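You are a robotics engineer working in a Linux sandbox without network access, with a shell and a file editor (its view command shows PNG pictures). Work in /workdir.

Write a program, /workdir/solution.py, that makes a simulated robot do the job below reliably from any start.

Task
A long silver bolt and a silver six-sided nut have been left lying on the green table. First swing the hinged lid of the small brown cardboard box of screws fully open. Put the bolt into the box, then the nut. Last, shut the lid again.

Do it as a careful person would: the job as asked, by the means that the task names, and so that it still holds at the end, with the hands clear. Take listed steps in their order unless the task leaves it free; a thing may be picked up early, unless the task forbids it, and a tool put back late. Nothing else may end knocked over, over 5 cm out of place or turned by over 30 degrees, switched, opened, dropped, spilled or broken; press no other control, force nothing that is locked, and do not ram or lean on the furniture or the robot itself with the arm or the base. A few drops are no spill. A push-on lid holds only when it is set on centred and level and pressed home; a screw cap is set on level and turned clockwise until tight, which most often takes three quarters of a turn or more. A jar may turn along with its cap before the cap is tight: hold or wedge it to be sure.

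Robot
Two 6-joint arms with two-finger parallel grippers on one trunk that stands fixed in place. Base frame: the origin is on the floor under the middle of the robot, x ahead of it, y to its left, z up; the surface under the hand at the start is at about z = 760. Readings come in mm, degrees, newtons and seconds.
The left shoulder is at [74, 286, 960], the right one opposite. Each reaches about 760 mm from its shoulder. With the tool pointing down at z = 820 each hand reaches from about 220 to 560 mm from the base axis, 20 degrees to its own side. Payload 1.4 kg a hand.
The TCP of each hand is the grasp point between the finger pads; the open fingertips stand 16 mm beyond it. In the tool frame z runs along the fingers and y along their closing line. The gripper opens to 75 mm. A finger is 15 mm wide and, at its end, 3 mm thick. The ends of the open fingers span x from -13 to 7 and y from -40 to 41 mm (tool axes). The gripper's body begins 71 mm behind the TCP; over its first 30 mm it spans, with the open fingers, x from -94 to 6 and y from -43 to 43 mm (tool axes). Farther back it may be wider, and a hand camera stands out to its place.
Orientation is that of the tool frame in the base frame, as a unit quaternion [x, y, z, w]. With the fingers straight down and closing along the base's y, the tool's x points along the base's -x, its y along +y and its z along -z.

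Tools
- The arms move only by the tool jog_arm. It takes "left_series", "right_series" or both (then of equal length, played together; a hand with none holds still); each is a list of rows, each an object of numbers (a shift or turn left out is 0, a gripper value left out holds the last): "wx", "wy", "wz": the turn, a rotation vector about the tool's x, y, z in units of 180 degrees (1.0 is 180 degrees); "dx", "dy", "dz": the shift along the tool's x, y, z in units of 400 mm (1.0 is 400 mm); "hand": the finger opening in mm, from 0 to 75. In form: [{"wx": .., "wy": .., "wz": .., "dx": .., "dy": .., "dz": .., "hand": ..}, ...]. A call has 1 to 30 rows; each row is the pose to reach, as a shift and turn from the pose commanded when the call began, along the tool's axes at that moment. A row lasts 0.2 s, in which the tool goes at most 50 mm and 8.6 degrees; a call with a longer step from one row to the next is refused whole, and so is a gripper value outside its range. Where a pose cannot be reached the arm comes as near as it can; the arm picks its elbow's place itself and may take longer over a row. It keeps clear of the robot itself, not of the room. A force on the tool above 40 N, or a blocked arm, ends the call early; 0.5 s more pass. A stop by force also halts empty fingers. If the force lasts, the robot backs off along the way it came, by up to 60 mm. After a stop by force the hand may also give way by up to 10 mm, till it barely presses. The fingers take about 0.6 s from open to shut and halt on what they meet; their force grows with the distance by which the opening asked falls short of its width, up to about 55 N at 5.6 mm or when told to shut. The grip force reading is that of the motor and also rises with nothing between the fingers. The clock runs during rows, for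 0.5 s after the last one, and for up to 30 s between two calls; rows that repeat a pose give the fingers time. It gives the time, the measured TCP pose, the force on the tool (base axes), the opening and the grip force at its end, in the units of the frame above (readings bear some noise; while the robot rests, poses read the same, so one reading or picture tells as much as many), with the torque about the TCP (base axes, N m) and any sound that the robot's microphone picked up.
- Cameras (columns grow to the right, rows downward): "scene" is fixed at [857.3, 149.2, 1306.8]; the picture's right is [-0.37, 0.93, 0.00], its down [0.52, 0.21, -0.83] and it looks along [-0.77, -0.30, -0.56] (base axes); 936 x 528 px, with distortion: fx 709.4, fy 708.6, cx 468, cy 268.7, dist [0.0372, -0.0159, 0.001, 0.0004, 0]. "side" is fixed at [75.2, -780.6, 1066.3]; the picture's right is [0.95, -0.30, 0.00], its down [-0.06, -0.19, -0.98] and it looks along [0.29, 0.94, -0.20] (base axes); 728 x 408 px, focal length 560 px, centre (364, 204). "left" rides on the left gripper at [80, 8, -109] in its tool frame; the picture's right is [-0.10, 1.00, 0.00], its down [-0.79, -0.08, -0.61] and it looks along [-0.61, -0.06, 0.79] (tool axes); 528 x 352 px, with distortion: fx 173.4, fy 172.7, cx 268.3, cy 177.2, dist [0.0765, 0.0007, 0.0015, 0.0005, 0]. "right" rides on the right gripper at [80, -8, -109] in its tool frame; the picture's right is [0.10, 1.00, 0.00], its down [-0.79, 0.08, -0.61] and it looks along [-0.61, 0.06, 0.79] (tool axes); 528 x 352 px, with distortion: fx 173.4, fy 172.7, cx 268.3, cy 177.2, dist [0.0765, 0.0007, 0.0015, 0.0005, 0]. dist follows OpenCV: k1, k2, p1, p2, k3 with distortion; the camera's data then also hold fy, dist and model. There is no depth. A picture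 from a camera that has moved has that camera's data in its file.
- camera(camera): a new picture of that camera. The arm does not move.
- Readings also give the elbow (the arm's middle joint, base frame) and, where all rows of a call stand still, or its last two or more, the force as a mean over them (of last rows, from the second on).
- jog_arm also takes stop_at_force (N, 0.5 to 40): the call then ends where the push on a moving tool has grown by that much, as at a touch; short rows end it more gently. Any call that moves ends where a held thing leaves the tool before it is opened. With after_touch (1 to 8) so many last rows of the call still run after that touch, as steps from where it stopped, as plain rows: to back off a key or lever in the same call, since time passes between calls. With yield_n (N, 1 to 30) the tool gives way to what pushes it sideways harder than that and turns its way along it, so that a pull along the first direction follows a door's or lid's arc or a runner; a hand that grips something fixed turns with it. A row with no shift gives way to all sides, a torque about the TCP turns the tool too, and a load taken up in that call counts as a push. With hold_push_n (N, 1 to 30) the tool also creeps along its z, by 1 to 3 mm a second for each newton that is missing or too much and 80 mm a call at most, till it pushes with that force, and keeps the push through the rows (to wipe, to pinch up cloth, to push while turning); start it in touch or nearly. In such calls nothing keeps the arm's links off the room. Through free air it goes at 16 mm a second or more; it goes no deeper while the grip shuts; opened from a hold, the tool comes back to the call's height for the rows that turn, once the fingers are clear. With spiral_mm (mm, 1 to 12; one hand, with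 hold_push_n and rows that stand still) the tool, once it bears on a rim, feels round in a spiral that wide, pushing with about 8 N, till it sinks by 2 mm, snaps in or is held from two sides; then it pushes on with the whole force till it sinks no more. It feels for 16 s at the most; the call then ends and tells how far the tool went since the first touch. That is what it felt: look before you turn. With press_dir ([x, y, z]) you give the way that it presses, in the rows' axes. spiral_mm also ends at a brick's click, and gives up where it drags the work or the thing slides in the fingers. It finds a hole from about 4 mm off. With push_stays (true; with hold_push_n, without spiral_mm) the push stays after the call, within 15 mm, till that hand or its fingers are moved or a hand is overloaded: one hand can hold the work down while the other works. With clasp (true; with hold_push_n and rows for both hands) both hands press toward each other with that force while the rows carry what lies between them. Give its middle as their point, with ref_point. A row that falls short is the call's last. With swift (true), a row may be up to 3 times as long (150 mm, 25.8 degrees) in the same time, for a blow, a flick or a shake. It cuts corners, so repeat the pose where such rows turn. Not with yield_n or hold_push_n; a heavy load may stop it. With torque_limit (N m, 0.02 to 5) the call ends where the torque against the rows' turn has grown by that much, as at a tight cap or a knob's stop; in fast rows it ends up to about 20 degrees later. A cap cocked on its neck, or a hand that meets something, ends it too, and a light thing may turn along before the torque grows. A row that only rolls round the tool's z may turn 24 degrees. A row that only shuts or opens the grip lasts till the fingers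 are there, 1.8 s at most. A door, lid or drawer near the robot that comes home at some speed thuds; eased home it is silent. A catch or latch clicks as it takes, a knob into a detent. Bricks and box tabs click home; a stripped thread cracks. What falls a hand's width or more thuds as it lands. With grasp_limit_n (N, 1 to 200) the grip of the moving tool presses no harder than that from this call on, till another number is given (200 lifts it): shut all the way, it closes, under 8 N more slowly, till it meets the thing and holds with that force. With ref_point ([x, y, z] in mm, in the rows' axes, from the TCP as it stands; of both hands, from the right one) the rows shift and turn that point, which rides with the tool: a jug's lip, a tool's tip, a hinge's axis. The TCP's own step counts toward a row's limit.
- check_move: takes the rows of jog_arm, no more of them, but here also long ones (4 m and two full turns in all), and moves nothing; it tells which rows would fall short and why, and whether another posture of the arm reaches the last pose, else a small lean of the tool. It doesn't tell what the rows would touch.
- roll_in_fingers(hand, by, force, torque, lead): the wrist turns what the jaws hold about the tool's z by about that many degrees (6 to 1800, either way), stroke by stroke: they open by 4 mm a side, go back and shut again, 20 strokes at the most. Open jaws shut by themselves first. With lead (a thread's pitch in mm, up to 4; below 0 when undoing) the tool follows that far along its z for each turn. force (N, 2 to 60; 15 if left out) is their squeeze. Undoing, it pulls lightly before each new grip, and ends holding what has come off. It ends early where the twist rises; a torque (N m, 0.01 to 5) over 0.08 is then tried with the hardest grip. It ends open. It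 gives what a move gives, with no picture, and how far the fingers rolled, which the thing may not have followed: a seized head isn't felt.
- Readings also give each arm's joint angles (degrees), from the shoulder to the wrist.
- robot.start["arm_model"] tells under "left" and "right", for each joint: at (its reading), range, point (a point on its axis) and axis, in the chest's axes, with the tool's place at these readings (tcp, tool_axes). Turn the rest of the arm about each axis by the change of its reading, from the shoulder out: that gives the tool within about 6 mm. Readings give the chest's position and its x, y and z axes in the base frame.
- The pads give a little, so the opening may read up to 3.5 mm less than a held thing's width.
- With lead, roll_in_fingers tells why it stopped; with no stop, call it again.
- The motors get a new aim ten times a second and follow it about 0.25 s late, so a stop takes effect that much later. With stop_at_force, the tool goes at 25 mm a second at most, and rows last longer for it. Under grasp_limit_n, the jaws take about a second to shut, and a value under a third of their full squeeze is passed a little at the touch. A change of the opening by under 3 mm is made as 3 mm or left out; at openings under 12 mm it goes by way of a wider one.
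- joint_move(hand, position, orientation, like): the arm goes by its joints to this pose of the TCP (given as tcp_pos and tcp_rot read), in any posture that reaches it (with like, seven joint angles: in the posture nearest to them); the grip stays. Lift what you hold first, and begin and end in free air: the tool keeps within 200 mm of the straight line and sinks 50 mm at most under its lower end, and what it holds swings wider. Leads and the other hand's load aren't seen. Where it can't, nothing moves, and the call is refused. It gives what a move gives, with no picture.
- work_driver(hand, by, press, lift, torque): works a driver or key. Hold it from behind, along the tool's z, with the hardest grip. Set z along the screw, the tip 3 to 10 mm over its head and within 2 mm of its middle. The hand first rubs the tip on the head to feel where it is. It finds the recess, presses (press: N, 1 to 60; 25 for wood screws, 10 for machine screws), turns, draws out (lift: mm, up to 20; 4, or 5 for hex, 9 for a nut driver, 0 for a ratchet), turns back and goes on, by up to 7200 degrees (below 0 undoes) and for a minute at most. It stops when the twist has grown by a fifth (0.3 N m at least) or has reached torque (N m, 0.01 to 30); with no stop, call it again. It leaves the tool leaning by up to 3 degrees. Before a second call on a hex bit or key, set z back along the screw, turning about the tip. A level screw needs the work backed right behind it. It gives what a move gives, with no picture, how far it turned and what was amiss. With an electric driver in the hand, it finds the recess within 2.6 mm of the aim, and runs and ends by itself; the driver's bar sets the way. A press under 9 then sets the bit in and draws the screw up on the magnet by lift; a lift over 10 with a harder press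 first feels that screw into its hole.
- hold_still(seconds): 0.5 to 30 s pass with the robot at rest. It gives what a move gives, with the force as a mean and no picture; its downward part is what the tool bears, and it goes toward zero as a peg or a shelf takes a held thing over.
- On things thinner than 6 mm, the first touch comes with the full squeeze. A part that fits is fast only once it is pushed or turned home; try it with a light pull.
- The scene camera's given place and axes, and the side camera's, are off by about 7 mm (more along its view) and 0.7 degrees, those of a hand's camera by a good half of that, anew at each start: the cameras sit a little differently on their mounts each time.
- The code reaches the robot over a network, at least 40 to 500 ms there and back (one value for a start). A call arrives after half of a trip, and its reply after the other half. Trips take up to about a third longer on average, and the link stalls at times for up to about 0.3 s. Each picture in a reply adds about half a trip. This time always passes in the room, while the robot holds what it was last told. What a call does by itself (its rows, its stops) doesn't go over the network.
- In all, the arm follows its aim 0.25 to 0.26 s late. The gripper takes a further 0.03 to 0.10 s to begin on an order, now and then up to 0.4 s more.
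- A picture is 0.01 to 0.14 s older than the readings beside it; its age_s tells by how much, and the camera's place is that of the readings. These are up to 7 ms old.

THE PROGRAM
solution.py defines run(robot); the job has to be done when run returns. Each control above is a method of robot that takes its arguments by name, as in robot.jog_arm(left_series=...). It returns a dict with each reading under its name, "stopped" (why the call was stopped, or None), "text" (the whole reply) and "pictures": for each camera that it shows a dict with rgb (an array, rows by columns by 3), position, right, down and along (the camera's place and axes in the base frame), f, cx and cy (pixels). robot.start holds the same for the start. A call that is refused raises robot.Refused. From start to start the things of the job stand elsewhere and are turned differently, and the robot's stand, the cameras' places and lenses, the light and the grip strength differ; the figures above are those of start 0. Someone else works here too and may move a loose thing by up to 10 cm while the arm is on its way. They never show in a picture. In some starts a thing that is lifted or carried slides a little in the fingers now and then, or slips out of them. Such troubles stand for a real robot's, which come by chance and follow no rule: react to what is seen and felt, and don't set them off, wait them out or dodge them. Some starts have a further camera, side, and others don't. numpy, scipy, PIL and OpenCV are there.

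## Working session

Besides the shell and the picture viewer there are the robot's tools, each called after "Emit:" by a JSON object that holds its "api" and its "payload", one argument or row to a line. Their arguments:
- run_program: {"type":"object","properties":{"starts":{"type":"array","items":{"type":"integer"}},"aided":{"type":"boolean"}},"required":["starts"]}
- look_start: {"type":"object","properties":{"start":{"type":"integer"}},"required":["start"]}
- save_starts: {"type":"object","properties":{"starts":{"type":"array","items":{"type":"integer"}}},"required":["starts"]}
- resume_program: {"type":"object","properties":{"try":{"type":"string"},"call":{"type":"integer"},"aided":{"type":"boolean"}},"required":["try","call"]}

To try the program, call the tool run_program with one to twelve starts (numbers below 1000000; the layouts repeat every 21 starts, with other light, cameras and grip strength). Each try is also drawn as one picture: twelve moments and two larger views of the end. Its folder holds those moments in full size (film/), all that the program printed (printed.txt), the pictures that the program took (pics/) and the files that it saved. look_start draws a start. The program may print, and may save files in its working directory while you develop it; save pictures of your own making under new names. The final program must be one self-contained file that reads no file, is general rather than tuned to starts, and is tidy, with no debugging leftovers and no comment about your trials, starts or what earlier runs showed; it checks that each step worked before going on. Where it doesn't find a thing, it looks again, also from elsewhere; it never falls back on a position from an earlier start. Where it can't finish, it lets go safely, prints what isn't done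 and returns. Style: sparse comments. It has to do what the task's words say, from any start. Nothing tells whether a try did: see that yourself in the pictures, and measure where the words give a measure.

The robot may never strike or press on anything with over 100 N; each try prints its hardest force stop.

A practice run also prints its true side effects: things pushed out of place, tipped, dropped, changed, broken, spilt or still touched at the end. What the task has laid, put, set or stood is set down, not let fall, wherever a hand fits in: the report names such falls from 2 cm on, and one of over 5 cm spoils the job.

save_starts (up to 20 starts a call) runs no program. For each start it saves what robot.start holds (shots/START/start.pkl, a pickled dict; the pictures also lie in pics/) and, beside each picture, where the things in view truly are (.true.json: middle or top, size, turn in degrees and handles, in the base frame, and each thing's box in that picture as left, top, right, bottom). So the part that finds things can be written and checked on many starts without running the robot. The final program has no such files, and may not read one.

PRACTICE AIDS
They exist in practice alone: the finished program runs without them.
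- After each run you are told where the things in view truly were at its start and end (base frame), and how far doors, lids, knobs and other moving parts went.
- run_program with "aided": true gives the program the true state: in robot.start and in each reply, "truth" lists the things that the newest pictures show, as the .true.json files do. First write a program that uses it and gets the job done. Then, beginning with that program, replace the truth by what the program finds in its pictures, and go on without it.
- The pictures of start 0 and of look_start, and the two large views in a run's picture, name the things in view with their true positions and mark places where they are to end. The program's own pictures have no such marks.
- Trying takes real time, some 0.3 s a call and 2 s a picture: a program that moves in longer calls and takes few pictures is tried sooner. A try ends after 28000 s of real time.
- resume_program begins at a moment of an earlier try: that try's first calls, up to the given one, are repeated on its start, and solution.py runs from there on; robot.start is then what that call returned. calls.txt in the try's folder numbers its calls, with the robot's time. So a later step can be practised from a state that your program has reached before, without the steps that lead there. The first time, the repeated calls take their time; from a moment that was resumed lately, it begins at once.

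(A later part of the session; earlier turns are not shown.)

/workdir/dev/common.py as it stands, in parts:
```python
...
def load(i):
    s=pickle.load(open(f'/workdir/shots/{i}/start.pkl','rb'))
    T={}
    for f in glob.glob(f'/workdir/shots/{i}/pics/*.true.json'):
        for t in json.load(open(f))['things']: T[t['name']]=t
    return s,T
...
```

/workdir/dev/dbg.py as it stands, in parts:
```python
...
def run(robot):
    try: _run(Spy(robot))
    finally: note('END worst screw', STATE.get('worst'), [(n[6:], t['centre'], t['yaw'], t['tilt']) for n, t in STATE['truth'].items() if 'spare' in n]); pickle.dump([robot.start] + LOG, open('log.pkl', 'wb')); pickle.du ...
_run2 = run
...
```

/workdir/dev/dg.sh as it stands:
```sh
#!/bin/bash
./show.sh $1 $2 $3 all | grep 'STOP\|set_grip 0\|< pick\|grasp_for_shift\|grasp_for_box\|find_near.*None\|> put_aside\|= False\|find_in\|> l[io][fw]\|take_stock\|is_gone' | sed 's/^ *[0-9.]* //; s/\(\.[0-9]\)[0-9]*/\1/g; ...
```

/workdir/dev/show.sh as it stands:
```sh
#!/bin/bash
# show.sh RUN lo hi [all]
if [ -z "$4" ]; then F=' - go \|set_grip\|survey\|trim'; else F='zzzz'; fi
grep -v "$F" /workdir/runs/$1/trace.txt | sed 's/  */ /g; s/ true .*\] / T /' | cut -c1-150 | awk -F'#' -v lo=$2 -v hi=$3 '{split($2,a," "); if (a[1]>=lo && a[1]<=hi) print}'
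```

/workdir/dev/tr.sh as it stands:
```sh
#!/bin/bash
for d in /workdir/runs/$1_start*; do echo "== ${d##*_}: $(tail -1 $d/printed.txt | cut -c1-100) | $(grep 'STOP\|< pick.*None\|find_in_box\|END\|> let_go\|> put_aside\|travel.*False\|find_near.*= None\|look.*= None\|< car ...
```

Emit:
{"api": "run_program", "payload": {
  "starts": [155,156,157,158,159,160,161,162,163,174,179,180],
  "aided": true
}}

```text
start 155: the program ran to its end; ended at 168 s after 93 calls; force stops 0; side effects: none; picture: runs/020_start155/film.png
truly, at the start (base frame, mm): screw box lid middle [429.0, 50.0, 811.0], turned to -0.0 degrees (shut 0.0, open 115.0); spare bolt middle [495.0, 170.0, 769.0], turned 61.0 degrees; spare nut middle [318.0, 3.0, 764.0], turned 146.0 degrees; box of screws middle [430.0, 50.0, 785.0], turned -90.0 degrees; gauge zero key middle [569.0, -150.0, 921.0], slid to -0.0 (shut 0.0, open 2.0); orange gauge lifter middle [588.0, -125.0, 828.0], slid to -0.0 (shut 0.0, open 20.0); small steel-top scale tare button middle [564.0, -30.0, 779.0], slid to -0.0 (shut 0.0, open 2.0); thickness gauge middle [625.0, -150.0, 855.0], turned -90.0 degrees
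truly, at the end (base frame, mm): screw box lid middle [429.0, 50.0, 811.0], turned to -0.0 degrees (shut 0.0, open 115.0); spare bolt middle [430.0, 62.0, 770.0], turned -91.0 degrees; spare nut middle [433.0, 16.0, 770.0], turned 148.0 degrees; gauge zero key middle [569.0, -150.0, 921.0], slid to -0.0 (shut 0.0, open 2.0); box of screws middle [430.0, 50.0, 785.0], turned -90.0 degrees; orange gauge lifter middle [588.0, -125.0, 828.0], slid to -0.0 (shut 0.0, open 20.0); blue tester clamp middle [664.0, -361.0, 816.0], turned to 61.9 degrees (shut 0.0, open 62.0); thickness gauge middle [625.0, -150.0, 855.0], turned -90.0 degrees; lot card middle [585.0, 510.0, 760.0], turned -97.0 degrees; tester power switch middle [687.0, -278.0, 801.0], turned to 22.0 degrees (shut -22.0, open 22.0); small steel-top scale tare button middle [564.0, -30.0, 779.0], slid to -0.0 (shut 0.0, open 2.0); insulating tape strip middle [552.0, 615.0, 763.0], turned -90.0 degrees; battery cell middle [375.0, -725.0, 862.0], turned -88.0 degrees; battery cell middle [276.0, -728.0, 862.0], turned -89.0 degrees; cell tray middle [705.0, 275.0, 766.0], turned -90.0 degrees
truly, parts that move: screw box lid turns from 0 (shut) to 115 (open) degrees: -0 at the start, -0 to 115.8 on the way, -0 at the end; gauge zero key slides from 0 (shut) to 2 (open) mm: -0 at the start, -0 to -0 on the way, -0 at the end; orange gauge lifter slides from 0 (shut) to 20 (open) mm: -0 at the start, -0 to -0 on the way, -0 at the end; small steel-top scale tare button slides from 0 (shut) to 2 (open) mm: -0 at the start, -0 to -0 on the way, -0 at the end; blue tester clamp turns from 0 (shut) to 62 (open) degrees: 61.9 at the start, 61.9 to 61.9 on the way, 61.9 at the end; tester power switch turns from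 -22 (shut) to 22 (open) degrees: 22 at the start, 22 to 22 on the way, 22 at the end
Done: the bolt and the nut are in the box, and its lid is shut.

start 156: the program ran to its end; ended at 207 s after 106 calls; force stops 0; side effects: none; picture: runs/020_start156/film.png
truly, at the start (base frame, mm): screw box lid middle [429.0, 0.0, 811.0], turned to -0.0 degrees (shut 0.0, open 115.0); spare bolt middle [467.0, 89.0, 769.0], turned -159.0 degrees; box of screws top [430.0, 0.0, 761.0], turned -90.0 degrees; spare nut middle [404.0, -161.0, 764.0], turned -101.0 degrees; gauge zero key middle [569.0, -200.0, 921.0], slid to -0.0 (shut 0.0, open 2.0); box of screws middle [430.0, 0.0, 785.0], turned -90.0 degrees; orange gauge lifter middle [588.0, -175.0, 828.0], slid to -0.0 (shut 0.0, open 20.0); small steel-top scale tare button middle [564.0, -80.0, 779.0], slid to -0.0 (shut 0.0, open 2.0); thickness gauge middle [625.0, -200.0, 855.0], turned -90.0 degrees; small steel-top scale middle [650.0, -25.0, 769.0], turned -90.0 degrees
truly, at the end (base frame, mm): screw box lid middle [429.0, 0.0, 811.0], turned to -0.0 degrees (shut 0.0, open 115.0); box of screws top [430.0, 0.0, 761.0], turned -90.0 degrees; gauge zero key middle [569.0, -200.0, 921.0], slid to -0.0 (shut 0.0, open 2.0); orange gauge lifter middle [588.0, -175.0, 828.0], slid to -0.0 (shut 0.0, open 20.0); thickness gauge middle [625.0, -200.0, 855.0], turned -90.0 degrees; lot card middle [585.0, 460.0, 760.0], turned -97.0 degrees; blue tester clamp middle [664.0, -411.0, 816.0], turned to 61.9 degrees (shut 0.0, open 62.0); box of screws middle [430.0, 0.0, 785.0], turned -90.0 degrees; small steel-top scale tare button middle [564.0, -80.0, 779.0], slid to -0.0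 (shut 0.0, open 2.0); insulating tape strip middle [552.0, 565.0, 763.0], turned -90.0 degrees; tape liner plate middle [563.0, 588.0, 761.0], turned -90.0 degrees; insulating tape strip middle [552.0, 611.0, 763.0], turned -90.0 degrees; cell tray middle [705.0, 225.0, 766.0], turned -90.0 degrees
truly, parts that move: screw box lid turns from 0 (shut) to 115 (open) degrees: -0 at the start, -0 to 114.6 on the way, -0 at the end; gauge zero key slides from 0 (shut) to 2 (open) mm: -0 at the start, -0 to -0 on the way, -0 at the end; orange gauge lifter slides from 0 (shut) to 20 (open) mm: -0 at the start, -0 to -0 on the way, -0 at the end; small steel-top scale tare button slides from 0 (shut) to 2 (open) mm: -0 at the start, -0 to -0 on the way, -0 at the end; blue tester clamp turns from 0 (shut) to 62 (open) degrees: 61.9 at the start, 61.9 to 61.9 on the way, 61.9 at the end
Done: the bolt and the nut are in the box, and its lid is shut.

start 157: the program ran to its end; ended at 166 s after 98 calls; force stops 0; side effects: none; picture: runs/020_start157/film.png
truly, at the start (base frame, mm): screw box lid middle [429.0, 0.0, 811.0], turned to -0.0 degrees (shut 0.0, open 115.0); spare bolt middle [340.0, 130.0, 769.0], turned 171.0 degrees; spare nut middle [385.0, -242.0, 764.0], turned 25.0 degrees; gauge zero key middle [569.0, -200.0, 921.0], slid to -0.0 (shut 0.0, open 2.0); box of screws middle [430.0, 0.0, 785.0], turned -90.0 degrees; orange gauge lifter middle [588.0, -175.0, 828.0], slid to -0.0 (shut 0.0, open 20.0); small steel-top scale tare button middle [564.0, -80.0, 779.0], slid to -0.0 (shut 0.0, open 2.0); thickness gauge middle [625.0, -200.0, 855.0], turned -90.0 degrees; small steel-top scale middle [650.0, -25.0, 769.0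], turned -90.0 degrees
truly, at the end (base frame, mm): screw box lid middle [429.0, 0.0, 811.0], turned to -0.0 degrees (shut 0.0, open 115.0); gauge zero key middle [569.0, -200.0, 921.0], slid to -0.0 (shut 0.0, open 2.0); orange gauge lifter middle [588.0, -175.0, 828.0], slid to -0.0 (shut 0.0, open 20.0); lot card middle [585.0, 460.0, 760.0], turned -97.0 degrees; thickness gauge middle [625.0, -200.0, 855.0], turned -90.0 degrees; box of screws middle [430.0, 0.0, 785.0], turned -90.0 degrees; small steel-top scale tare button middle [564.0, -80.0, 779.0], slid to -0.0 (shut 0.0, open 2.0); blue tester clamp middle [664.0, -411.0, 816.0], turned to 61.9 degrees (shut 0.0, open 62.0); insulating tape strip middle [552.0, 565.0, 763.0], turned -90.0 degrees; tape liner plate middle [563.0, 588.0, 761.0], turned -90.0 degrees; insulating tape strip middle [552.0, 611.0, 763.0], turned -90.0 degrees
truly, parts that move: screw box lid turns from 0 (shut) to 115 (open) degrees: -0 at the start, -0 to 116.1 on the way, -0 at the end; gauge zero key slides from 0 (shut) to 2 (open) mm: -0 at the start, -0 to -0 on the way, -0 at the end; orange gauge lifter slides from 0 (shut) to 20 (open) mm: -0 at the start, -0 to -0 on the way, -0 at the end; small steel-top scale tare button slides from 0 (shut) to 2 (open) mm: -0 at the start, -0 to -0 on the way, -0 at the end; blue tester clamp turns from 0 (shut) to 62 (open) degrees: 61.9 at the start, 61.9 to 61.9 on the way, 61.9 at the end
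Done: the bolt and the nut are in the box, and its lid is shut.

start 158: the program ran to its end; ended at 267 s after 156 calls; force stops 0; side effects: none; picture: runs/020_start158/film.png
truly, at the start (base frame, mm): screw box lid middle [479.0, 0.0, 811.0], turned to -0.0 degrees (shut 0.0, open 115.0); spare bolt middle [492.0, 219.0, 769.0], turned 41.0 degrees; box of screws top [480.0, 0.0, 761.0], turned -90.0 degrees; spare nut middle [553.0, -113.0, 764.0], turned -91.0 degrees; box of screws middle [480.0, 0.0, 785.0], turned -90.0 degrees; gauge zero key middle [619.0, -200.0, 921.0], slid to -0.0 (shut 0.0, open 2.0); small steel-top scale tare button middle [614.0, -80.0, 779.0], slid to -0.0 (shut 0.0, open 2.0); orange gauge lifter middle [638.0, -175.0, 828.0], slid to -0.0 (shut 0.0, open 20.0)
truly, at the end (base frame, mm): screw box lid middle [480.0, 0.0, 811.0], turned to -0.0 degrees (shut 0.0, open 115.0); box of screws top [481.0, 0.0, 761.0], turned -90.0 degrees; gauge zero key middle [619.0, -200.0, 921.0], slid to -0.0 (shut 0.0, open 2.0); orange gauge lifter middle [638.0, -175.0, 828.0], slid to -0.0 (shut 0.0, open 20.0); box of screws middle [481.0, 0.0, 785.0], turned -90.0 degrees; lot card middle [635.0, 460.0, 760.0], turned -97.0 degrees; thickness gauge middle [675.0, -200.0, 855.0], turned -90.0 degrees; insulating tape strip middle [602.0, 565.0, 763.0], turned -90.0 degrees; small steel-top scale tare button middle [614.0, -80.0, 779.0], slid to -0.0 (shut 0.0, open 2.0); blue tester clamp middle [714.0, -411.0, 816.0], turned to 61.9 degrees (shut 0.0, open 62.0)
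truly, parts that move: screw box lid turns from 0 (shut) to 115 (open) degrees: -0 at the start, -0 to 117 on the way, -0 at the end; gauge zero key slides from 0 (shut) to 2 (open) mm: -0 at the start, -0 to -0 on the way, -0 at the end; small steel-top scale tare button slides from 0 (shut) to 2 (open) mm: -0 at the start, -0 to -0 on the way, -0 at the end; orange gauge lifter slides from 0 (shut) to 20 (open) mm: -0 at the start, -0 to -0 on the way, -0 at the end; tester power switch turns from -22 (shut) to 22 (open) degrees: 22 at the start, 22 to 22 on the way, 22 at the end; blue tester clamp turns from 0 (shut) to 62 (open) degrees: 61.9 at the start, 61.9 to 61.9 on the way, 61.9 at the end; line breaker turns from -22 (shut) to 22 (open) degrees: 22 at the start, 22 to 22 on the way, 22 at the end; top pedestal drawer slides from 0 (shut) to 455 (open) mm: 0 at the start, 0 to 0 on the way, 0 at the end
Done: the bolt and the nut are in the box, and its lid is shut.

start 159: the program ran to its end; ended at 233 s after 131 calls; force stops 0; side effects: none; picture: runs/020_start159/film.png
truly, at the start (base frame, mm): screw box lid middle [379.0, -50.0, 811.0], turned to -0.0 degrees (shut 0.0, open 115.0); spare bolt middle [443.0, 107.0, 769.0], turned -153.0 degrees; spare nut middle [452.0, -131.0, 764.0], turned 129.0 degrees; gauge zero key middle [519.0, -250.0, 921.0], slid to -0.0 (shut 0.0, open 2.0); orange gauge lifter middle [538.0, -225.0, 828.0], slid to -0.0 (shut 0.0, open 20.0); box of screws middle [380.0, -50.0, 785.0], turned -90.0 degrees; small steel-top scale tare button middle [514.0, -130.0, 779.0], slid to -0.0 (shut 0.0, open 2.0); thickness gauge middle [575.0, -250.0, 855.0], turned -90.0 degrees; small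 steel-top scale middle [600.0, -75.0, 769.0], turned -90.0 degrees; tester power switch middle [637.0, -378.0, 801.0], turned to 22.0 degrees (shut -22.0, open 22.0); blue tester clamp middle [614.0, -461.0, 816.0], turned to 61.9 degrees (shut 0.0, open 62.0)
truly, at the end (base frame, mm): screw box lid middle [379.0, -50.0, 811.0], turned to -0.0 degrees (shut 0.0, open 115.0); spare bolt middle [379.0, -39.0, 770.0], turned 93.0 degrees; spare nut middle [379.0, -86.0, 771.0], turned -149.0 degrees; gauge zero key middle [519.0, -250.0, 921.0], slid to -0.0 (shut 0.0, open 2.0); orange gauge lifter middle [538.0, -225.0, 828.0], slid to -0.0 (shut 0.0, open 20.0); lot card middle [535.0, 410.0, 760.0], turned -97.0 degrees; thickness gauge middle [575.0, -250.0, 855.0], turned -90.0 degrees; box of screws middle [380.0, -50.0, 785.0], turned -90.0 degrees; small steel-top scale tare button middle [514.0, -130.0, 779.0], slid to -0.0 (shut 0.0, open 2.0); insulating tape strip middle [502.0, 515.0, 763.0], turned -90.0 degrees; tape liner plate middle [513.0, 538.0, 761.0], turned -90.0 degrees; blue tester clamp middle [614.0, -461.0, 816.0], turned to 61.9 degrees (shut 0.0, open 62.0); tester power switch middle [637.0, -378.0, 801.0], turned to 22.0 degrees (shut -22.0, open 22.0); insulating tape strip middle [502.0, 561.0, 763.0], turned -90.0 degrees; ink pad middle [664.0, 420.0, 767.0], turned -90.0 degrees; cell tray middle [655.0, 175.0, 766.0], turned -90.0 degrees
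truly, parts that move: screw box lid turns from 0 (shut) to 115 (open) degrees: -0 at the start, -0 to 115.7 on the way, -0 at the end; gauge zero key slides from 0 (shut) to 2 (open) mm: -0 at the start, -0 to -0 on the way, -0 at the end; orange gauge lifter slides from 0 (shut) to 20 (open) mm: -0 at the start, -0 to -0 on the way, -0 at the end; small steel-top scale tare button slides from 0 (shut) to 2 (open) mm: -0 at the start, -0 to -0 on the way, -0 at the end; tester power switch turns from -22 (shut) to 22 (open) degrees: 22 at the start, 22 to 22 on the way, 22 at the end; blue tester clamp turns from 0 (shut) to 62 (open) degrees: 61.9 at the start, 61.9 to 61.9 on the way, 61.9 at the end
Done: the bolt and the nut are in the box, and its lid is shut.

start 160: the program ran to its end; ended at 169 s after 105 calls; force stops 0; side effects: none; picture: runs/020_start160/film.png
truly, at the start (base frame, mm): screw box lid middle [429.0, 50.0, 811.0], turned to -0.0 degrees (shut 0.0, open 115.0); spare bolt middle [401.0, 211.0, 769.0], turned 156.0 degrees; box of screws top [430.0, 50.0, 761.0], turned -90.0 degrees; spare nut middle [491.0, -133.0, 764.0], turned 2.0 degrees; gauge zero key middle [569.0, -150.0, 921.0], slid to -0.0 (shut 0.0, open 2.0); box of screws middle [430.0, 50.0, 785.0], turned -90.0 degrees; orange gauge lifter middle [588.0, -125.0, 828.0], slid to -0.0 (shut 0.0, open 20.0); small steel-top scale tare button middle [564.0, -30.0, 779.0], slid to -0.0 (shut 0.0, open 2.0); thickness gauge middle [625.0, -150.0, 855.0], turned -90.0 degrees; small steel-top scale middle [650.0, 25.0, 769.0], turned -90.0 degrees
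truly, at the end (base frame, mm): screw box lid middle [429.0, 50.0, 811.0], turned to -0.0 degrees (shut 0.0, open 115.0); spare bolt middle [430.0, 61.0, 770.0], turned 89.0 degrees; box of screws top [430.0, 50.0, 761.0], turned -90.0 degrees; spare nut middle [429.0, 18.0, 772.0], turned -27.0 degrees; gauge zero key middle [569.0, -150.0, 921.0], slid to -0.0 (shut 0.0, open 2.0); box of screws middle [430.0, 50.0, 785.0], turned -90.0 degrees; orange gauge lifter middle [588.0, -125.0, 828.0], slid to -0.0 (shut 0.0, open 20.0); blue tester clamp middle [664.0, -361.0, 816.0], turned to 61.9 degrees (shut 0.0, open 62.0); lot card middle [585.0, 510.0, 760.0], turned -97.0 degrees; thickness gauge middle [625.0, -150.0, 855.0], turned -90.0 degrees; tester power switch middle [687.0, -278.0, 801.0], turned to 22.0 degrees (shut -22.0, open 22.0); battery cell middle [276.0, -728.0, 862.0], turned -89.0 degrees; battery cell middle [375.0, -725.0, 862.0], turned -88.0 degrees; small steel-top scale tare button middle [564.0, -30.0, 779.0], slid to -0.0 (shut 0.0, open 2.0); insulating tape strip middle [552.0, 615.0, 763.0], turned -90.0 degrees; cell tray middle [705.0, 275.0, 766.0], turned -90.0 degrees
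truly, parts that move: screw box lid turns from 0 (shut) to 115 (open) degrees: -0 at the start, -0 to 115.3 on the way, -0 at the end; gauge zero key slides from 0 (shut) to 2 (open) mm: -0 at the start, -0 to -0 on the way, -0 at the end; orange gauge lifter slides from 0 (shut) to 20 (open) mm: -0 at the start, -0 to -0 on the way, -0 at the end; small steel-top scale tare button slides from 0 (shut) to 2 (open) mm: -0 at the start, -0 to -0 on the way, -0 at the end; blue tester clamp turns from 0 (shut) to 62 (open) degrees: 61.9 at the start, 61.9 to 61.9 on the way, 61.9 at the end; tester power switch turns from -22 (shut) to 22 (open) degrees: 22 at the start, 22 to 22 on the way, 22 at the end; top pedestal drawer slides from 0 (shut) to 455 (open) mm: 0 at the start, 0 to 0 on the way, 0 at the end
Done: the bolt and the nut are in the box, and its lid is shut.

start 161: the program ran to its end; ended at 176 s after 99 calls; force stops 0; side effects: none; picture: runs/020_start161/film.png
truly, at the start (base frame, mm): screw box lid middle [429.0, 0.0, 811.0], turned to -0.0 degrees (shut 0.0, open 115.0); spare bolt middle [327.0, 64.0, 769.0], turned 8.0 degrees; box of screws top [430.0, 0.0, 761.0], turned -90.0 degrees; spare nut middle [370.0, -107.0, 764.0], turned 66.0 degrees; box of screws middle [430.0, 0.0, 785.0], turned -90.0 degrees; gauge zero key middle [569.0, -200.0, 921.0], slid to -0.0 (shut 0.0, open 2.0); small steel-top scale tare button middle [564.0, -80.0, 779.0], slid to -0.0 (shut 0.0, open 2.0); orange gauge lifter middle [588.0, -175.0, 828.0], slid to -0.0 (shut 0.0, open 20.0); thickness gauge middle [625.0, -200.0, 855.0], turned -90.0 degrees
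truly, at the end (base frame, mm): screw box lid middle [429.0, 0.0, 811.0], turned to -0.0 degrees (shut 0.0, open 115.0); box of screws top [430.0, 0.0, 761.0], turned -90.0 degrees; gauge zero key middle [569.0, -200.0, 921.0], slid to -0.0 (shut 0.0, open 2.0); orange gauge lifter middle [588.0, -175.0, 828.0], slid to -0.0 (shut 0.0, open 20.0); lot card middle [585.0, 460.0, 760.0], turned -97.0 degrees; thickness gauge middle [625.0, -200.0, 855.0], turned -90.0 degrees; box of screws middle [430.0, 0.0, 785.0], turned -90.0 degrees; small steel-top scale tare button middle [564.0, -80.0, 779.0], slid to -0.0 (shut 0.0, open 2.0); blue tester clamp middle [664.0, -411.0, 816.0], turned to 61.9 degrees (shut 0.0, open 62.0); insulating tape strip middle [552.0, 565.0, 763.0], turned -90.0 degrees; tape liner plate middle [563.0, 588.0, 761.0], turned -90.0 degrees; insulating tape strip middle [552.0, 611.0, 763.0], turned -90.0 degrees
truly, parts that move: screw box lid turns from 0 (shut) to 115 (open) degrees: -0 at the start, -0 to 115.7 on the way, -0 at the end; gauge zero key slides from 0 (shut) to 2 (open) mm: -0 at the start, -0 to -0 on the way, -0 at the end; small steel-top scale tare button slides from 0 (shut) to 2 (open) mm: -0 at the start, -0 to -0 on the way, -0 at the end; orange gauge lifter slides from 0 (shut) to 20 (open) mm: -0 at the start, -0 to -0 on the way, -0 at the end; blue tester clamp turns from 0 (shut) to 62 (open) degrees: 61.9 at the start, 61.9 to 61.9 on the way, 61.9 at the end
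Done: the bolt and the nut are in the box, and its lid is shut.

start 162: the program ran to its end; ended at 215 s after 114 calls; force stops 0; side effects: none; picture: runs/020_start162/film.png
truly, at the start (base frame, mm): screw box lid middle [429.0, -50.0, 811.0], turned to -0.0 degrees (shut 0.0, open 115.0); spare bolt middle [330.0, 71.0, 769.0], turned -143.0 degrees; box of screws top [430.0, -50.0, 761.0], turned -90.0 degrees; spare nut middle [381.0, -232.0, 764.0], turned -47.0 degrees; gauge zero key middle [569.0, -250.0, 921.0], slid to -0.0 (shut 0.0, open 2.0); box of screws middle [430.0, -50.0, 785.0], turned -90.0 degrees; orange gauge lifter middle [588.0, -225.0, 828.0], slid to -0.0 (shut 0.0, open 20.0); small steel-top scale tare button middle [564.0, -130.0, 779.0], slid to -0.0 (shut 0.0, open 2.0); thickness gauge middle [625.0, -250.0, 855.0], turned -90.0 degrees; small steel-top scale middle [650.0, -75.0, 769.0], turned -90.0 degrees
truly, at the end (base frame, mm): screw box lid middle [429.0, -50.0, 811.0], turned to -0.0 degrees (shut 0.0, open 115.0); spare bolt middle [431.0, -38.0, 770.0], turned -91.0 degrees; box of screws top [430.0, -50.0, 761.0], turned -90.0 degrees; spare nut middle [430.0, -83.0, 769.0], turned -43.0 degrees; gauge zero key middle [569.0, -250.0, 921.0], slid to -0.0 (shut 0.0, open 2.0); orange gauge lifter middle [588.0, -225.0, 828.0], slid to -0.0 (shut 0.0, open 20.0); box of screws middle [430.0, -50.0, 785.0], turned -90.0 degrees; lot card middle [585.0, 410.0, 760.0], turned -97.0 degrees; thickness gauge middle [625.0, -250.0, 855.0], turned -90.0 degrees; small steel-top scale tare button middle [564.0, -130.0, 779.0], slid to -0.0 (shut 0.0, open 2.0); insulating tape strip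 middle [552.0, 515.0, 763.0], turned -90.0 degrees; tape liner plate middle [563.0, 538.0, 761.0], turned -90.0 degrees; insulating tape strip middle [552.0, 561.0, 763.0], turned -90.0 degrees; blue tester clamp middle [664.0, -461.0, 816.0], turned to 61.9 degrees (shut 0.0, open 62.0)
truly, parts that move: screw box lid turns from 0 (shut) to 115 (open) degrees: -0 at the start, -0 to 115.9 on the way, -0 at the end; gauge zero key slides from 0 (shut) to 2 (open) mm: -0 at the start, -0 to -0 on the way, -0 at the end; orange gauge lifter slides from 0 (shut) to 20 (open) mm: -0 at the start, -0 to -0 on the way, -0 at the end; small steel-top scale tare button slides from 0 (shut) to 2 (open) mm: -0 at the start, -0 to -0 on the way, -0 at the end; blue tester clamp turns from 0 (shut) to 62 (open) degrees: 61.9 at the start, 61.9 to 61.9 on the way, 61.9 at the end
Done: the bolt and the nut are in the box, and its lid is shut.

start 163: the program ran to its end; ended at 185 s after 93 calls; force stops 0; side effects: none; picture: runs/020_start163/film.png
truly, at the start (base frame, mm): screw box lid middle [479.0, -50.0, 811.0], turned to -0.0 degrees (shut 0.0, open 115.0); spare bolt middle [448.0, 67.0, 769.0], turned -66.0 degrees; spare nut middle [399.0, -212.0, 764.0], turned -152.0 degrees; box of screws middle [480.0, -50.0, 785.0], turned -90.0 degrees; gauge zero key middle [619.0, -250.0, 921.0], slid to -0.0 (shut 0.0, open 2.0); small steel-top scale tare button middle [614.0, -130.0, 779.0], slid to -0.0 (shut 0.0, open 2.0); orange gauge lifter middle [638.0, -225.0, 828.0], slid to -0.0 (shut 0.0, open 20.0); thickness gauge middle [675.0, -250.0, 855.0], turned -90.0 degrees
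truly, at the end (base frame, mm): screw box lid middle [479.0, -50.0, 811.0], turned to -0.0 degrees (shut 0.0, open 115.0); spare bolt middle [480.0, -44.0, 770.0], turned -90.0 degrees; spare nut middle [481.0, -82.0, 768.0], turned -160.0 degrees; gauge zero key middle [619.0, -250.0, 921.0], slid to -0.0 (shut 0.0, open 2.0); orange gauge lifter middle [638.0, -225.0, 828.0], slid to -0.0 (shut 0.0, open 20.0); box of screws middle [480.0, -50.0, 785.0], turned -90.0 degrees; small steel-top scale tare button middle [614.0, -130.0, 779.0], slid to -0.0 (shut 0.0, open 2.0); lot card middle [635.0, 410.0, 760.0], turned -97.0 degrees; thickness gauge middle [675.0, -250.0, 855.0], turned -90.0 degrees; insulating tape strip middle [602.0, 515.0, 763.0], turned -90.0 degrees; tape liner plate middle [613.0, 538.0, 761.0], turned -90.0 degrees; insulating tape strip middle [602.0, 561.0, 763.0], turned -90.0 degrees; blue tester clamp middle [714.0, -461.0, 816.0], turned to 61.9 degrees (shut 0.0, open 62.0)
truly, parts that move: screw box lid turns from 0 (shut) to 115 (open) degrees: -0 at the start, -0 to 116.3 on the way, -0 at the end; gauge zero key slides from 0 (shut) to 2 (open) mm: -0 at the start, -0 to -0 on the way, -0 at the end; small steel-top scale tare button slides from 0 (shut) to 2 (open) mm: -0 at the start, -0 to -0 on the way, -0 at the end; orange gauge lifter slides from 0 (shut) to 20 (open) mm: -0 at the start, -0 to -0 on the way, -0 at the end; tester power switch turns from -22 (shut) to 22 (open) degrees: 22 at the start, 22 to 22 on the way, 22 at the end; blue tester clamp turns from 0 (shut) to 62 (open) degrees: 61.9 at the start, 61.9 to 61.9 on the way, 61.9 at the end
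Done: the bolt and the nut are in the box, and its lid is shut.

start 174: the program ran to its end; ended at 309 s after 150 calls; force stops 0; side effects: none; picture: runs/020_start174/film.png
truly, at the start (base frame, mm): screw box lid middle [429.0, 0.0, 811.0], turned to -0.0 degrees (shut 0.0, open 115.0); spare bolt middle [511.0, 43.0, 769.0], turned -77.0 degrees; spare nut middle [467.0, -284.0, 764.0], turned -41.0 degrees; box of screws middle [430.0, 0.0, 785.0], turned -90.0 degrees; gauge zero key middle [569.0, -200.0, 921.0], slid to -0.0 (shut 0.0, open 2.0); orange gauge lifter middle [588.0, -175.0, 828.0], slid to -0.0 (shut 0.0, open 20.0); small steel-top scale tare button middle [564.0, -80.0, 779.0], slid to -0.0 (shut 0.0, open 2.0); thickness gauge middle [625.0, -200.0, 855.0], turned -90.0 degrees
truly, at the end (base frame, mm): screw box lid middle [430.0, -1.0, 811.0], turned to -0.0 degrees (shut 0.0, open 115.0); spare bolt middle [431.0, 12.0, 770.0], turned -91.0 degrees; spare nut middle [430.0, -30.0, 770.0], turned 38.0 degrees; gauge zero key middle [569.0, -200.0, 921.0], slid to -0.0 (shut 0.0, open 2.0); orange gauge lifter middle [588.0, -175.0, 828.0], slid to -0.0 (shut 0.0, open 20.0); lot card middle [585.0, 460.0, 760.0], turned -97.0 degrees; thickness gauge middle [625.0, -200.0, 855.0], turned -90.0 degrees; box of screws middle [431.0, -1.0, 785.0], turned -90.0 degrees; blue tester clamp middle [664.0, -411.0, 816.0], turned to 61.9 degrees (shut 0.0, open 62.0); small steel-top scale tare button middle [564.0, -80.0, 779.0], slid to -0.0 (shut 0.0, open 2.0); insulating tape strip middle [552.0, 565.0, 763.0], turned -90.0 degrees; tester power switch middle [687.0, -328.0, 801.0], turned to 22.0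 degrees (shut -22.0, open 22.0); tape liner plate middle [563.0, 588.0, 761.0], turned -90.0 degrees; insulating tape strip middle [552.0, 611.0, 763.0], turned -90.0 degrees; cell tray middle [705.0, 225.0, 766.0], turned -90.0 degrees
truly, parts that move: screw box lid turns from 0 (shut) to 115 (open) degrees: -0 at the start, -0 to 115.4 on the way, -0 at the end; gauge zero key slides from 0 (shut) to 2 (open) mm: -0 at the start, -0 to -0 on the way, -0 at the end; orange gauge lifter slides from 0 (shut) to 20 (open) mm: -0 at the start, -0 to -0 on the way, -0 at the end; small steel-top scale tare button slides from 0 (shut) to 2 (open) mm: -0 at the start, -0 to -0 on the way, -0 at the end; blue tester clamp turns from 0 (shut) to 62 (open) degrees: 61.9 at the start, 61.9 to 61.9 on the way, 61.9 at the end; tester power switch turns from -22 (shut) to 22 (open) degrees: 22 at the start, 22 to 22 on the way, 22 at the end; cell tabs turns from 0 (shut) to 20 (open) degrees: -0 at the start, -0 to -0 on the way, -0 at the end; cell tabs turns from 0 (shut) to 20 (open) degrees: -0 at the start, -0 to -0 on the way, -0 at the end
Done: the bolt and the nut are in the box, and its lid is shut.

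start 179: the program ran to its end; ended at 231 s after 148 calls; force stops 0; side effects: none; picture: runs/020_start179/film.png
truly, at the start (base frame, mm): screw box lid middle [479.0, 0.0, 811.0], turned to -0.0 degrees (shut 0.0, open 115.0); spare bolt middle [492.0, 219.0, 769.0], turned 41.0 degrees; spare nut middle [553.0, -113.0, 764.0], turned -91.0 degrees; box of screws middle [480.0, 0.0, 785.0], turned -90.0 degrees; gauge zero key middle [619.0, -200.0, 921.0], slid to -0.0 (shut 0.0, open 2.0); orange gauge lifter middle [638.0, -175.0, 828.0], slid to -0.0 (shut 0.0, open 20.0); small steel-top scale tare button middle [614.0, -80.0, 779.0], slid to -0.0 (shut 0.0, open 2.0); thickness gauge middle [675.0, -200.0, 855.0], turned -90.0 degrees
truly, at the end (base frame, mm): screw box lid middle [479.0, 0.0, 811.0], turned to -0.0 degrees (shut 0.0, open 115.0); gauge zero key middle [619.0, -200.0, 921.0], slid to -0.0 (shut 0.0, open 2.0); box of screws middle [480.0, 0.0, 785.0], turned -90.0 degrees; orange gauge lifter middle [638.0, -175.0, 828.0], slid to -0.0 (shut 0.0, open 20.0); lot card middle [635.0, 460.0, 760.0], turned -97.0 degrees; thickness gauge middle [675.0, -200.0, 855.0], turned -90.0 degrees; insulating tape strip middle [602.0, 565.0, 763.0], turned -90.0 degrees; small steel-top scale tare button middle [614.0, -80.0, 779.0], slid to -0.0 (shut 0.0, open 2.0); blue tester clamp middle [714.0, -411.0, 816.0], turned to 61.9 degrees (shut 0.0, open 62.0)
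truly, parts that move: screw box lid turns from 0 (shut) to 115 (open) degrees: -0 at the start, -0 to 117.3 on the way, -0 at the end; gauge zero key slides from 0 (shut) to 2 (open) mm: -0 at the start, -0 to -0 on the way, -0 at the end; orange gauge lifter slides from 0 (shut) to 20 (open) mm: -0 at the start, -0 to -0 on the way, -0 at the end; small steel-top scale tare button slides from 0 (shut) to 2 (open) mm: -0 at the start, -0 to -0 on the way, -0 at the end; blue tester clamp turns from 0 (shut) to 62 (open) degrees: 61.9 at the start, 61.9 to 61.9 on the way, 61.9 at the end; top pedestal drawer slides from 0 (shut) to 455 (open) mm: 0 at the start, 0 to 0 on the way, 0 at the end
Done: the bolt and the nut are in the box, and its lid is shut.

start 180: the program ran to its end; ended at 273 s after 142 calls; force stops 0; side effects: none; picture: runs/020_start180/film.png
truly, at the start (base frame, mm): screw box lid middle [379.0, -50.0, 811.0], turned to -0.0 degrees (shut 0.0, open 115.0); spare bolt middle [443.0, 107.0, 769.0], turned -153.0 degrees; box of screws top [380.0, -50.0, 761.0], turned -90.0 degrees; spare nut middle [452.0, -131.0, 764.0], turned 129.0 degrees; gauge zero key middle [519.0, -250.0, 921.0], slid to -0.0 (shut 0.0, open 2.0); box of screws middle [380.0, -50.0, 785.0], turned -90.0 degrees; orange gauge lifter middle [538.0, -225.0, 828.0], slid to -0.0 (shut 0.0, open 20.0); small steel-top scale tare button middle [514.0, -130.0, 779.0], slid to -0.0 (shut 0.0, open 2.0); thickness gauge middle [575.0, -250.0, 855.0], turned -90.0 degrees; small steel-top scale middle [600.0, -75.0, 769.0], turned -90.0 degrees
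truly, at the end (base frame, mm): screw box lid middle [379.0, -50.0, 811.0], turned to -0.0 degrees (shut 0.0, open 115.0); box of screws top [380.0, -50.0, 761.0], turned -90.0 degrees; gauge zero key middle [519.0, -250.0, 921.0], slid to -0.0 (shut 0.0, open 2.0); orange gauge lifter middle [538.0, -225.0, 828.0], slid to -0.0 (shut 0.0, open 20.0); lot card middle [535.0, 410.0, 760.0], turned -97.0 degrees; thickness gauge middle [575.0, -250.0, 855.0], turned -90.0 degrees; box of screws middle [380.0, -50.0, 785.0], turned -90.0 degrees; small steel-top scale tare button middle [514.0, -130.0, 779.0], slid to -0.0 (shut 0.0, open 2.0); insulating tape strip middle [502.0, 515.0, 763.0], turned -90.0 degrees; tape liner plate middle [513.0, 538.0, 761.0], turned -90.0 degrees; blue tester clamp middle [614.0, -461.0, 816.0], turned to 61.9 degrees (shut 0.0, open 62.0); insulating tape strip middle [502.0, 561.0, 763.0], turned -90.0 degrees; ink pad middle [664.0, 420.0, 767.0], turned -90.0 degrees; cell tray middle [655.0, 175.0, 766.0], turned -90.0 degrees; rubber stamp middle [615.0, 545.0, 799.0], turned -76.0 degrees; small steel-top scale middle [600.0, -75.0, 769.0], turned -90.0 degrees
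truly, parts that move: screw box lid turns from 0 (shut) to 115 (open) degrees: -0 at the start, -0 to 116.6 on the way, -0 at the end; gauge zero key slides from 0 (shut) to 2 (open) mm: -0 at the start, -0 to -0 on the way, -0 at the end; orange gauge lifter slides from 0 (shut) to 20 (open) mm: -0 at the start, -0 to -0 on the way, -0 at the end; small steel-top scale tare button slides from 0 (shut) to 2 (open) mm: -0 at the start, -0 to -0 on the way, -0 at the end; blue tester clamp turns from 0 (shut) to 62 (open) degrees: 61.9 at the start, 61.9 to 61.9 on the way, 61.9 at the end; tester power switch turns from -22 (shut) to 22 (open) degrees: 22 at the start, 22 to 22 on the way, 22 at the end
Done: the bolt and the nut are in the box, and its lid is shut.
```

```bash
cd /workdir/dev; sed -i "s/'STOP\\\\|< pick.\*None\\\\|find_in_box\\\\|END/'STOP\\\\|< pick.*None\\\\|END/" tr.sh; ./tr.sh 020 | sed 's/Done: the bolt and the nut are in the box, and its lid is shut./Done/; s/stopped in row . (\(.\)[a-z]* hand): the held thing left[^|]*/SLIP/g; s/END worst screw//'; for s in 158 174 179; do echo "-- $s"; ./dg.sh 020_start$s 0 300 | grep -v stock; done
```

```text
== start155: Done | #93  17.0 [('bolt', [430.0, 62.0, 770.0], -91.0, 0), ('nut', [433.0, 16.0, 770.0], 148.0, 31)]| lifts 1 lowers 1
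== start156: Done | #106  29.0 [('bolt', [425.0, 13.0, 770.0], 93.0, 60), ('nut', [429.0, -32.0, 772.0], -88.0, 14)]| lifts 1 lowers 1
== start157: Done | #98  18.0 [('bolt', [432.0, 16.0, 769.0], 100.0, 60), ('nut', [429.0, -36.0, 769.0], 30.0, 23)]| lifts 1 lowers 1
== start158: Done | #28 > put_aside nut Move(3.8 right yaw -91 pitch 0 roll 11)|#34 > let_go |#106 < pick = None |#156  38.0 [('bolt', [481.0, 6.0, 770.0], -90.0, 0), ('nut', [484.0, -34.0, 769.0], 85.0, 26)]| lifts 1 lowers 1
== start159: Done | #25 > put_aside nut Move(3.1 right yaw 10 pitch 15 roll 0)|#31 > let_go |#131  25.0 [('bolt', [379.0, -39.0, 770.0], 93.0, 0), ('nut', [379.0, -86.0, 771.0], -149.0, 5)]| lifts 1 lowers 1
== start160: Done | #105  15.0 [('bolt', [430.0, 61.0, 770.0], 89.0, 0), ('nut', [429.0, 18.0, 772.0], -27.0, 14)]| lifts 1 lowers 1
== start161: Done | #99  14.0 [('bolt', [429.0, 13.0, 770.0], -90.0, 0), ('nut', [430.0, -34.0, 771.0], 31.0, 3)]| lifts 1 lowers 1
== start162: Done | #114  20.0 [('bolt', [431.0, -38.0, 770.0], -91.0, 0), ('nut', [430.0, -83.0, 769.0], -43.0, 34)]| lifts 2 lowers 1
== start163: Done | #93  7.0 [('bolt', [480.0, -44.0, 770.0], -90.0, 0), ('nut', [481.0, -82.0, 768.0], -160.0, 25)]| lifts 1 lowers 1
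== start174: Done | #29 > put_aside bolt Move(4.2 left yaw -74 pitch 30 roll -3)|#34 > let_go |#102 < pick = None |#150  27.0 [('bolt', [431.0, 12.0, 770.0], -91.0, 0), ('nut', [430.0, -30.0, 770.0], 38.0, 33)]| lifts 1 lowers 1
== start179: Done | #22 > put_aside nut Move(3.6 right yaw 88 pitch 15 roll -6)|#28 > let_go |#148  37.0 [('bolt', [481.0, 12.0, 770.0], -91.0, 0), ('nut', [481.0, -33.0, 769.0], -87.0, 22)]| lifts 1 lowers 1
== start180: Done | #22 > put_aside nut Move(4.2 right yaw 9 pitch 15 roll -6)|#28 > let_go |#142  27.0 [('bolt', [379.0, -39.0, 770.0], -90.0, 0), ('nut', [377.0, -89.0, 769.0], -147.0, 29)]| lifts 1 lowers 1
-- 158
#6 box bolt = Move(2.8 left y36 p0 r0) 
#6 box nut = Move(8.7 right y-91 p0 r16) 
#6 shift nut = Move(5.4 right y-91 p0 r16) 
#9 shift nut = Move(5.8 right y-89 p0 r16) 
#12 shift nut = Move(3.8 right y-90 p0 r11) 
#27 set_grip 0 = None w 15.5 
#28 < pick = Move(3.8 right y-91 p0 r11) 
#28 > put_aside nut Move(3.8 right y-91 p0 r11)
#39 box nut = Move(4.4 right y69 p0 r0) 
#39 > lift_lid 
#64 box bolt = Move(2.6 left y36 p0 r0) 
#79 set_grip 0 = None w 8.5 
#80 < pick = Move(2.6 left y44 p0 r0) 
#93 find_in_box left = {'bolt': 10.0} score [0.8, 0.5] 
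#98 box nut = Move(2.3 right y118 p0 r0) 
#106 < pick = None 
#111 box nut = Move(2.4 right y60 p0 r0) 
#127 set_grip 0 = None w 15.3 
#128 < pick = Move(2.4 right y60 p0 r0) 
#138 find_in_box right = {'bolt': 17.0} score [0.7, 0.4] 
#138 peer nut = False 
#143 > lower_lid 
-- 174
#5 box bolt = None 
#5 shift bolt = Move(4.2 left y-78 p30 r-3) 
#28 set_grip 0 = None w 8.2 
#29 < pick = Move(4.2 left y-74 p30 r-3) 
#29 > put_aside bolt Move(4.2 left y-74 p30 r-3)
#38 box bolt = Move(1.2 left y-63 p0 r0) 
#38 box nut = Move(2.9 right y83 p15 r0) 
#38 > lift_lid 
#60 box bolt = Move(1.2 left y-62 p0 r0) 
#73 set_grip 0 = None w 8.6 
#74 < pick = Move(1.2 left y-60 p0 r0) 
#84 find_in_box left = {'bolt': 14.0} score [0.8, 0.6] 
#88 box nut = Move(1.5 right y78 p0 r-6) 
#92 box nut = Move(1.1 right y78 p0 r0) 
#102 < pick = None 
#106 box nut = Move(1.7 right y7 p0 r0) 
#122 set_grip 0 = None w 15.5 
#123 < pick = Move(1.7 right y9 p0 r0) 
#134 find_in_box right = {'bolt': 10.0} score [0.8, 0.6] 
#134 peer nut = False 
#138 > lower_lid 
-- 179
#6 box bolt = Move(3.0 left y37 p0 r0) 
#6 box nut = Move(8.6 right y29 p15 r0) 
#6 shift nut = Move(3.6 right y89 p15 r-6) 
#21 set_grip 0 = None w 15.8 
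#22 < pick = Move(3.6 right y88 p15 r-6) 
#22 > put_aside nut Move(3.6 right y88 p15 r-6)
#33 box nut = Move(4.4 right y119 p0 r0) 
#33 > lift_lid 
#58 box bolt = Move(2.4 left y37 p0 r0) 
#73 set_grip 0 = None w 8.6 
#74 < pick = Move(2.4 left y44 p0 r0) 
#88 find_in_box left = {'bolt': 16.0} score [0.8, 0.6] 
#93 box nut = Move(1.8 right y119 p0 r0) 
#96 box nut = Move(2.4 right y60 p0 r0) 
#116 set_grip 0 = None w 15.4 
#117 < pick = Move(2.4 right y62 p0 r0) 
#127 find_in_box right = {'bolt': 20.0} score [0.9, 0.5] 
#127 peer nut = False 
#132 > lower_lid 
```

```bash
cd /workdir/dev; ./show.sh 020_start158 98 106 all | cut -c1-140; ./show.sh 020_start174 90 102 all | cut -c1-140; ./show.sh 020_start162 5 40 | cut -c1-140
```

```text
159.2 #98 - look scene side right left = [scene,side,right,left] box [477.3 7.9 0.8] lid 115.4 T 116.9 (6.3s)
159.2 #98 - take_stock [scene,side,right,left] = None nut[ 413.4 -166.9] yaw -2 w2.1 
159.2 #98 < survey = None 
159.2 #98 - grasp_for_box nut = Move(2.3 right yaw 118 pitch 0 roll 0 end [ 413.4 -166.9 760. ]) (2.3s)
159.2 #98 > pick nut .
159.2 #98 - grasp_for_box nut = Move(2.3 right yaw 118 pitch 0 roll 0 end [ 413.4 -166.9 760. ]) (1.8s)
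176.1 #99 - travel right [ 26.1 30.8 100.5 52.3 90. -90.4] 34.00 = True 
176.1 #101 - look right scene = [right,scene] box [479.1 9. 1.4] lid 118.0 T 116.9 
176.1 #101 - find_near right nut[ 413.4 -166.9] yaw -2 w2.1 = nut[ 413.4 -168. ] yaw 2 w1.0 
180.1 #104 - go [ 413.4 -168. 784. ] . [ 1.5 0. 16. ] = None err [-0.8 0.5 -0.2] w 33.6 
180.1 #105 - find_near right nut[ 413.4 -168. ] yaw 2 w1.0 = nut[ 465.4 -157.6] yaw -1 w1.0 
181.4 #106 - go [ 413.4 -166.9 820. ] . [ 1.5 0. 16. ] = None err [ 0.9 -1.3 1.1] w 33.6 
181.4 #106 < pick = None 
181.4 #106 > survey 
183.5 #92 - look right scene = [right,scene,left] box [411.4 4.9 -0.2] lid 114.4 T 115.4 (5.8s)
183.5 #92 - find_near right nut[ 447.3 -276.3] yaw 18 w1.4 = nut[ 448.8 -269.4] yaw 18 w1.0 
183.5 #92 - grasp_for_box nut = Move(1.1 right yaw 78 pitch 0 roll 0 end [ 448.8 -269.4 760. ]) (2.2s)
194.9 #93 - travel right [ 8.2 36.6 89.9 50.5 89.2 -68.5] 34.00 = True 
194.9 #96 - look right scene = [right,scene,left] box [411.5 4.8 -0.3] lid 114.3 T 115.4 (6.4s)
194.9 #96 - find_near right nut[ 448.8 -269.4] yaw 18 w1.0 = nut[ 449.2 -271.7] yaw 21 w1.0 
208.5 #100 - go [ 449.2 -271.7 784. ] . [ 1.5 0. 16. ] = None err [ 1.5 0. -0.4] w 34.0 
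208.5 #101 - find_near right nut[ 449.2 -271.7] yaw 21 w1.0 = nut[ 389.6 -261.2] yaw 13 w1.0 
210.6 #102 - go [ 448.8 -269.4 820. ] . [ 1.5 0. 16. ] = None err [-1.7 -0.5 1.4] w 34.0 
210.6 #102 < pick = None 
210.6 #102 > survey 
 5.8 #5 - look scene right left = [scene,right,left] box [426.6 -43.1 0.9] lid 0.3 T -0.0 (6.3s)
 5.8 #5 - take_stock [scene,right,left] = None bolt[325.2 74.9] yaw -144 w3.1 nut[ 379.7 -224.4] yaw 12 w2.2 
 5.8 #5 - grasp_for_box bolt = Move(2.0 left yaw -144 pitch 0 roll 0 end [330.1 78.4 760. ]) 
 5.8 #5 - grasp_for_box nut = Move(3.0 right yaw 72 pitch 15 roll 0 end [ 379.7 -224.4 761. ]) (2.5s)
 5.8 #5 > lift_lid 
 5.8 #5 - plan_opening . . 0.27 = Move(-0.4 right yaw 91 pitch 0 roll -55 end [490.5 -42. 869.8]) 
 22.0 #6 - travel right [ 58.8 28.7 127.1 -11. 136.5 -46.5] 75.00 = True 
 22.0 #8 - look right scene = [right,scene] box [426.5 -42.1 0.8] lid 0.2 T -0.0 
 25.1 #12 - look right scene = [right,scene] box [426.2 -42.1 0.8] lid 0.1 T -0.0 
 30.6 #16 - look right scene = [right,scene] box [426.4 -41.9 0.8] lid 3.7 T 50.7 (2.8s)
 30.6 #16 < lift_lid = None 
 39.0 #17 - travel right [ -7.8 -21.5 126.7 46.6 83.4 -15.2] 75.00 = True 
 39.0 #20 - look scene right left = [scene,right,left] box [428.5 -42.2 0.9] lid 62.0 T 62.9 (6.3s)
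 39.0 #20 - take_stock [scene,right,left] = None bolt[327.5 76.3] yaw -144 w2.5 nut[ 381.2 -223.1] yaw 13 w2.2 
 39.0 #20 > lift_lid 
 39.0 #20 - plan_opening . . 61.98 = Move(-0.4 right yaw 91 pitch 0 roll -55 end [492.4 -41.2 869.8]) 
 51.5 #21 - travel right [ 55.3 18.8 118.4 5.3 134.2 -50.6] 75.00 = True 
 51.5 #23 - look right scene = [right,scene] box [428.7 -42.4 1.1] lid 62.2 T 62.9 
 54.7 #27 - look right scene = [right,scene] box [428.5 -42.5 1. ] lid 62.0 T 62.9 
 57.9 #31 - look right scene = [right,scene] box [428.6 -41.9 0.9] lid 63.6 T 62.9 (3.9s)
 65.6 #34 - look right scene = [right,scene] box [429.8 -41.3 1. ] lid 102.8 T 102.9 (3.5s)
 71.0 #37 - look right scene = [right,scene] box [429.3 -41.9 1.1] lid 115.6 T 115.8 
 73.4 #38 < lift_lid = None 
 78.3 #39 - travel right [ -7.6 -21.3 127.1 46.5 83.1 -14.7] 75.00 = True 
```

```bash
cd /workdir/dev; grep -c SOUND ../runs/020_*/trace.txt | sed 's/.*start//; s/\/trace.txt//' | tr '\n' ' '; echo; grep -A8 '> lower_lid' ../runs/020_start155/trace.txt | cut -c1-190; python - <<'E'
import pickle,numpy as np
C=pickle.load(open('/workdir/runs/020_start155/calls.pkl','rb'))
for i,(n,k,r) in enumerate(C):
    if i>=len(C)-11 and n=='jog_arm':
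        s=[x for x in k if 'series' in x][0]; side=s.split('_')[0]
        print(i+1,len(k[s]),r['t'],r[side+'_tcp_pos'],r[side+'_contact_force'],[l for l in r['text'].split('\n') if 'ound' in l or 'hear' in l])
E
```

```text
155:1 156:1 157:1 158:1 159:0 160:1 161:1 162:1 163:1 174:1 179:0 180:1 
137.1 #81 > lower_lid 
137.1 #81   - plan_shutting . . 114.81 = Move(1.5 left yaw -91 pitch 30 roll 0 end [396.8  44.9 810. ])  
148.8 #82   - travel left [ 25.3  43.3  60.4  61.5  63.  -62.5] 75.00 = True  
148.8 #84   - look left scene = [left,scene] box [422.9  44.7  -0.7] lid 116.2 true [430.0, 50.0, 785.0] 115.8 
149.9 #85   - go [519.3  43.8 897.8] . [ 7.  37.5 16. ] = None err [-0.5 -1.2 -0.5] w 74.4 
161.9 #88   SOUND ['heard: thud']
163.1 #89 < lower_lid  = None  
163.1 #89 > survey 
167.5 #90   - travel left [ -7.5 -21.7 127.6  44.4  81.2 -16.2] 75.00 = True  
85 1 149.9 [488.9, 48.2, 916.4] [-2.1, 1.4, -2.5] []
86 27 155.9 [376.2, 47.3, 863.8] [4.0, -1.6, -0.5] []
87 4 157.3 [369.6, 49.0, 845.0] [0.3, 0.9, 1.5] []
88 20 161.9 [366.9, 47.2, 829.9] [1.0, 0.3, 5.2] ['heard: thud']
89 3 163.1 [366.0, 48.8, 869.6] [0.6, -0.8, -3.9] []
90 19 167.5 [319.5, 320.6, 968.6] [4.2, 0.3, 0.4] []
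```

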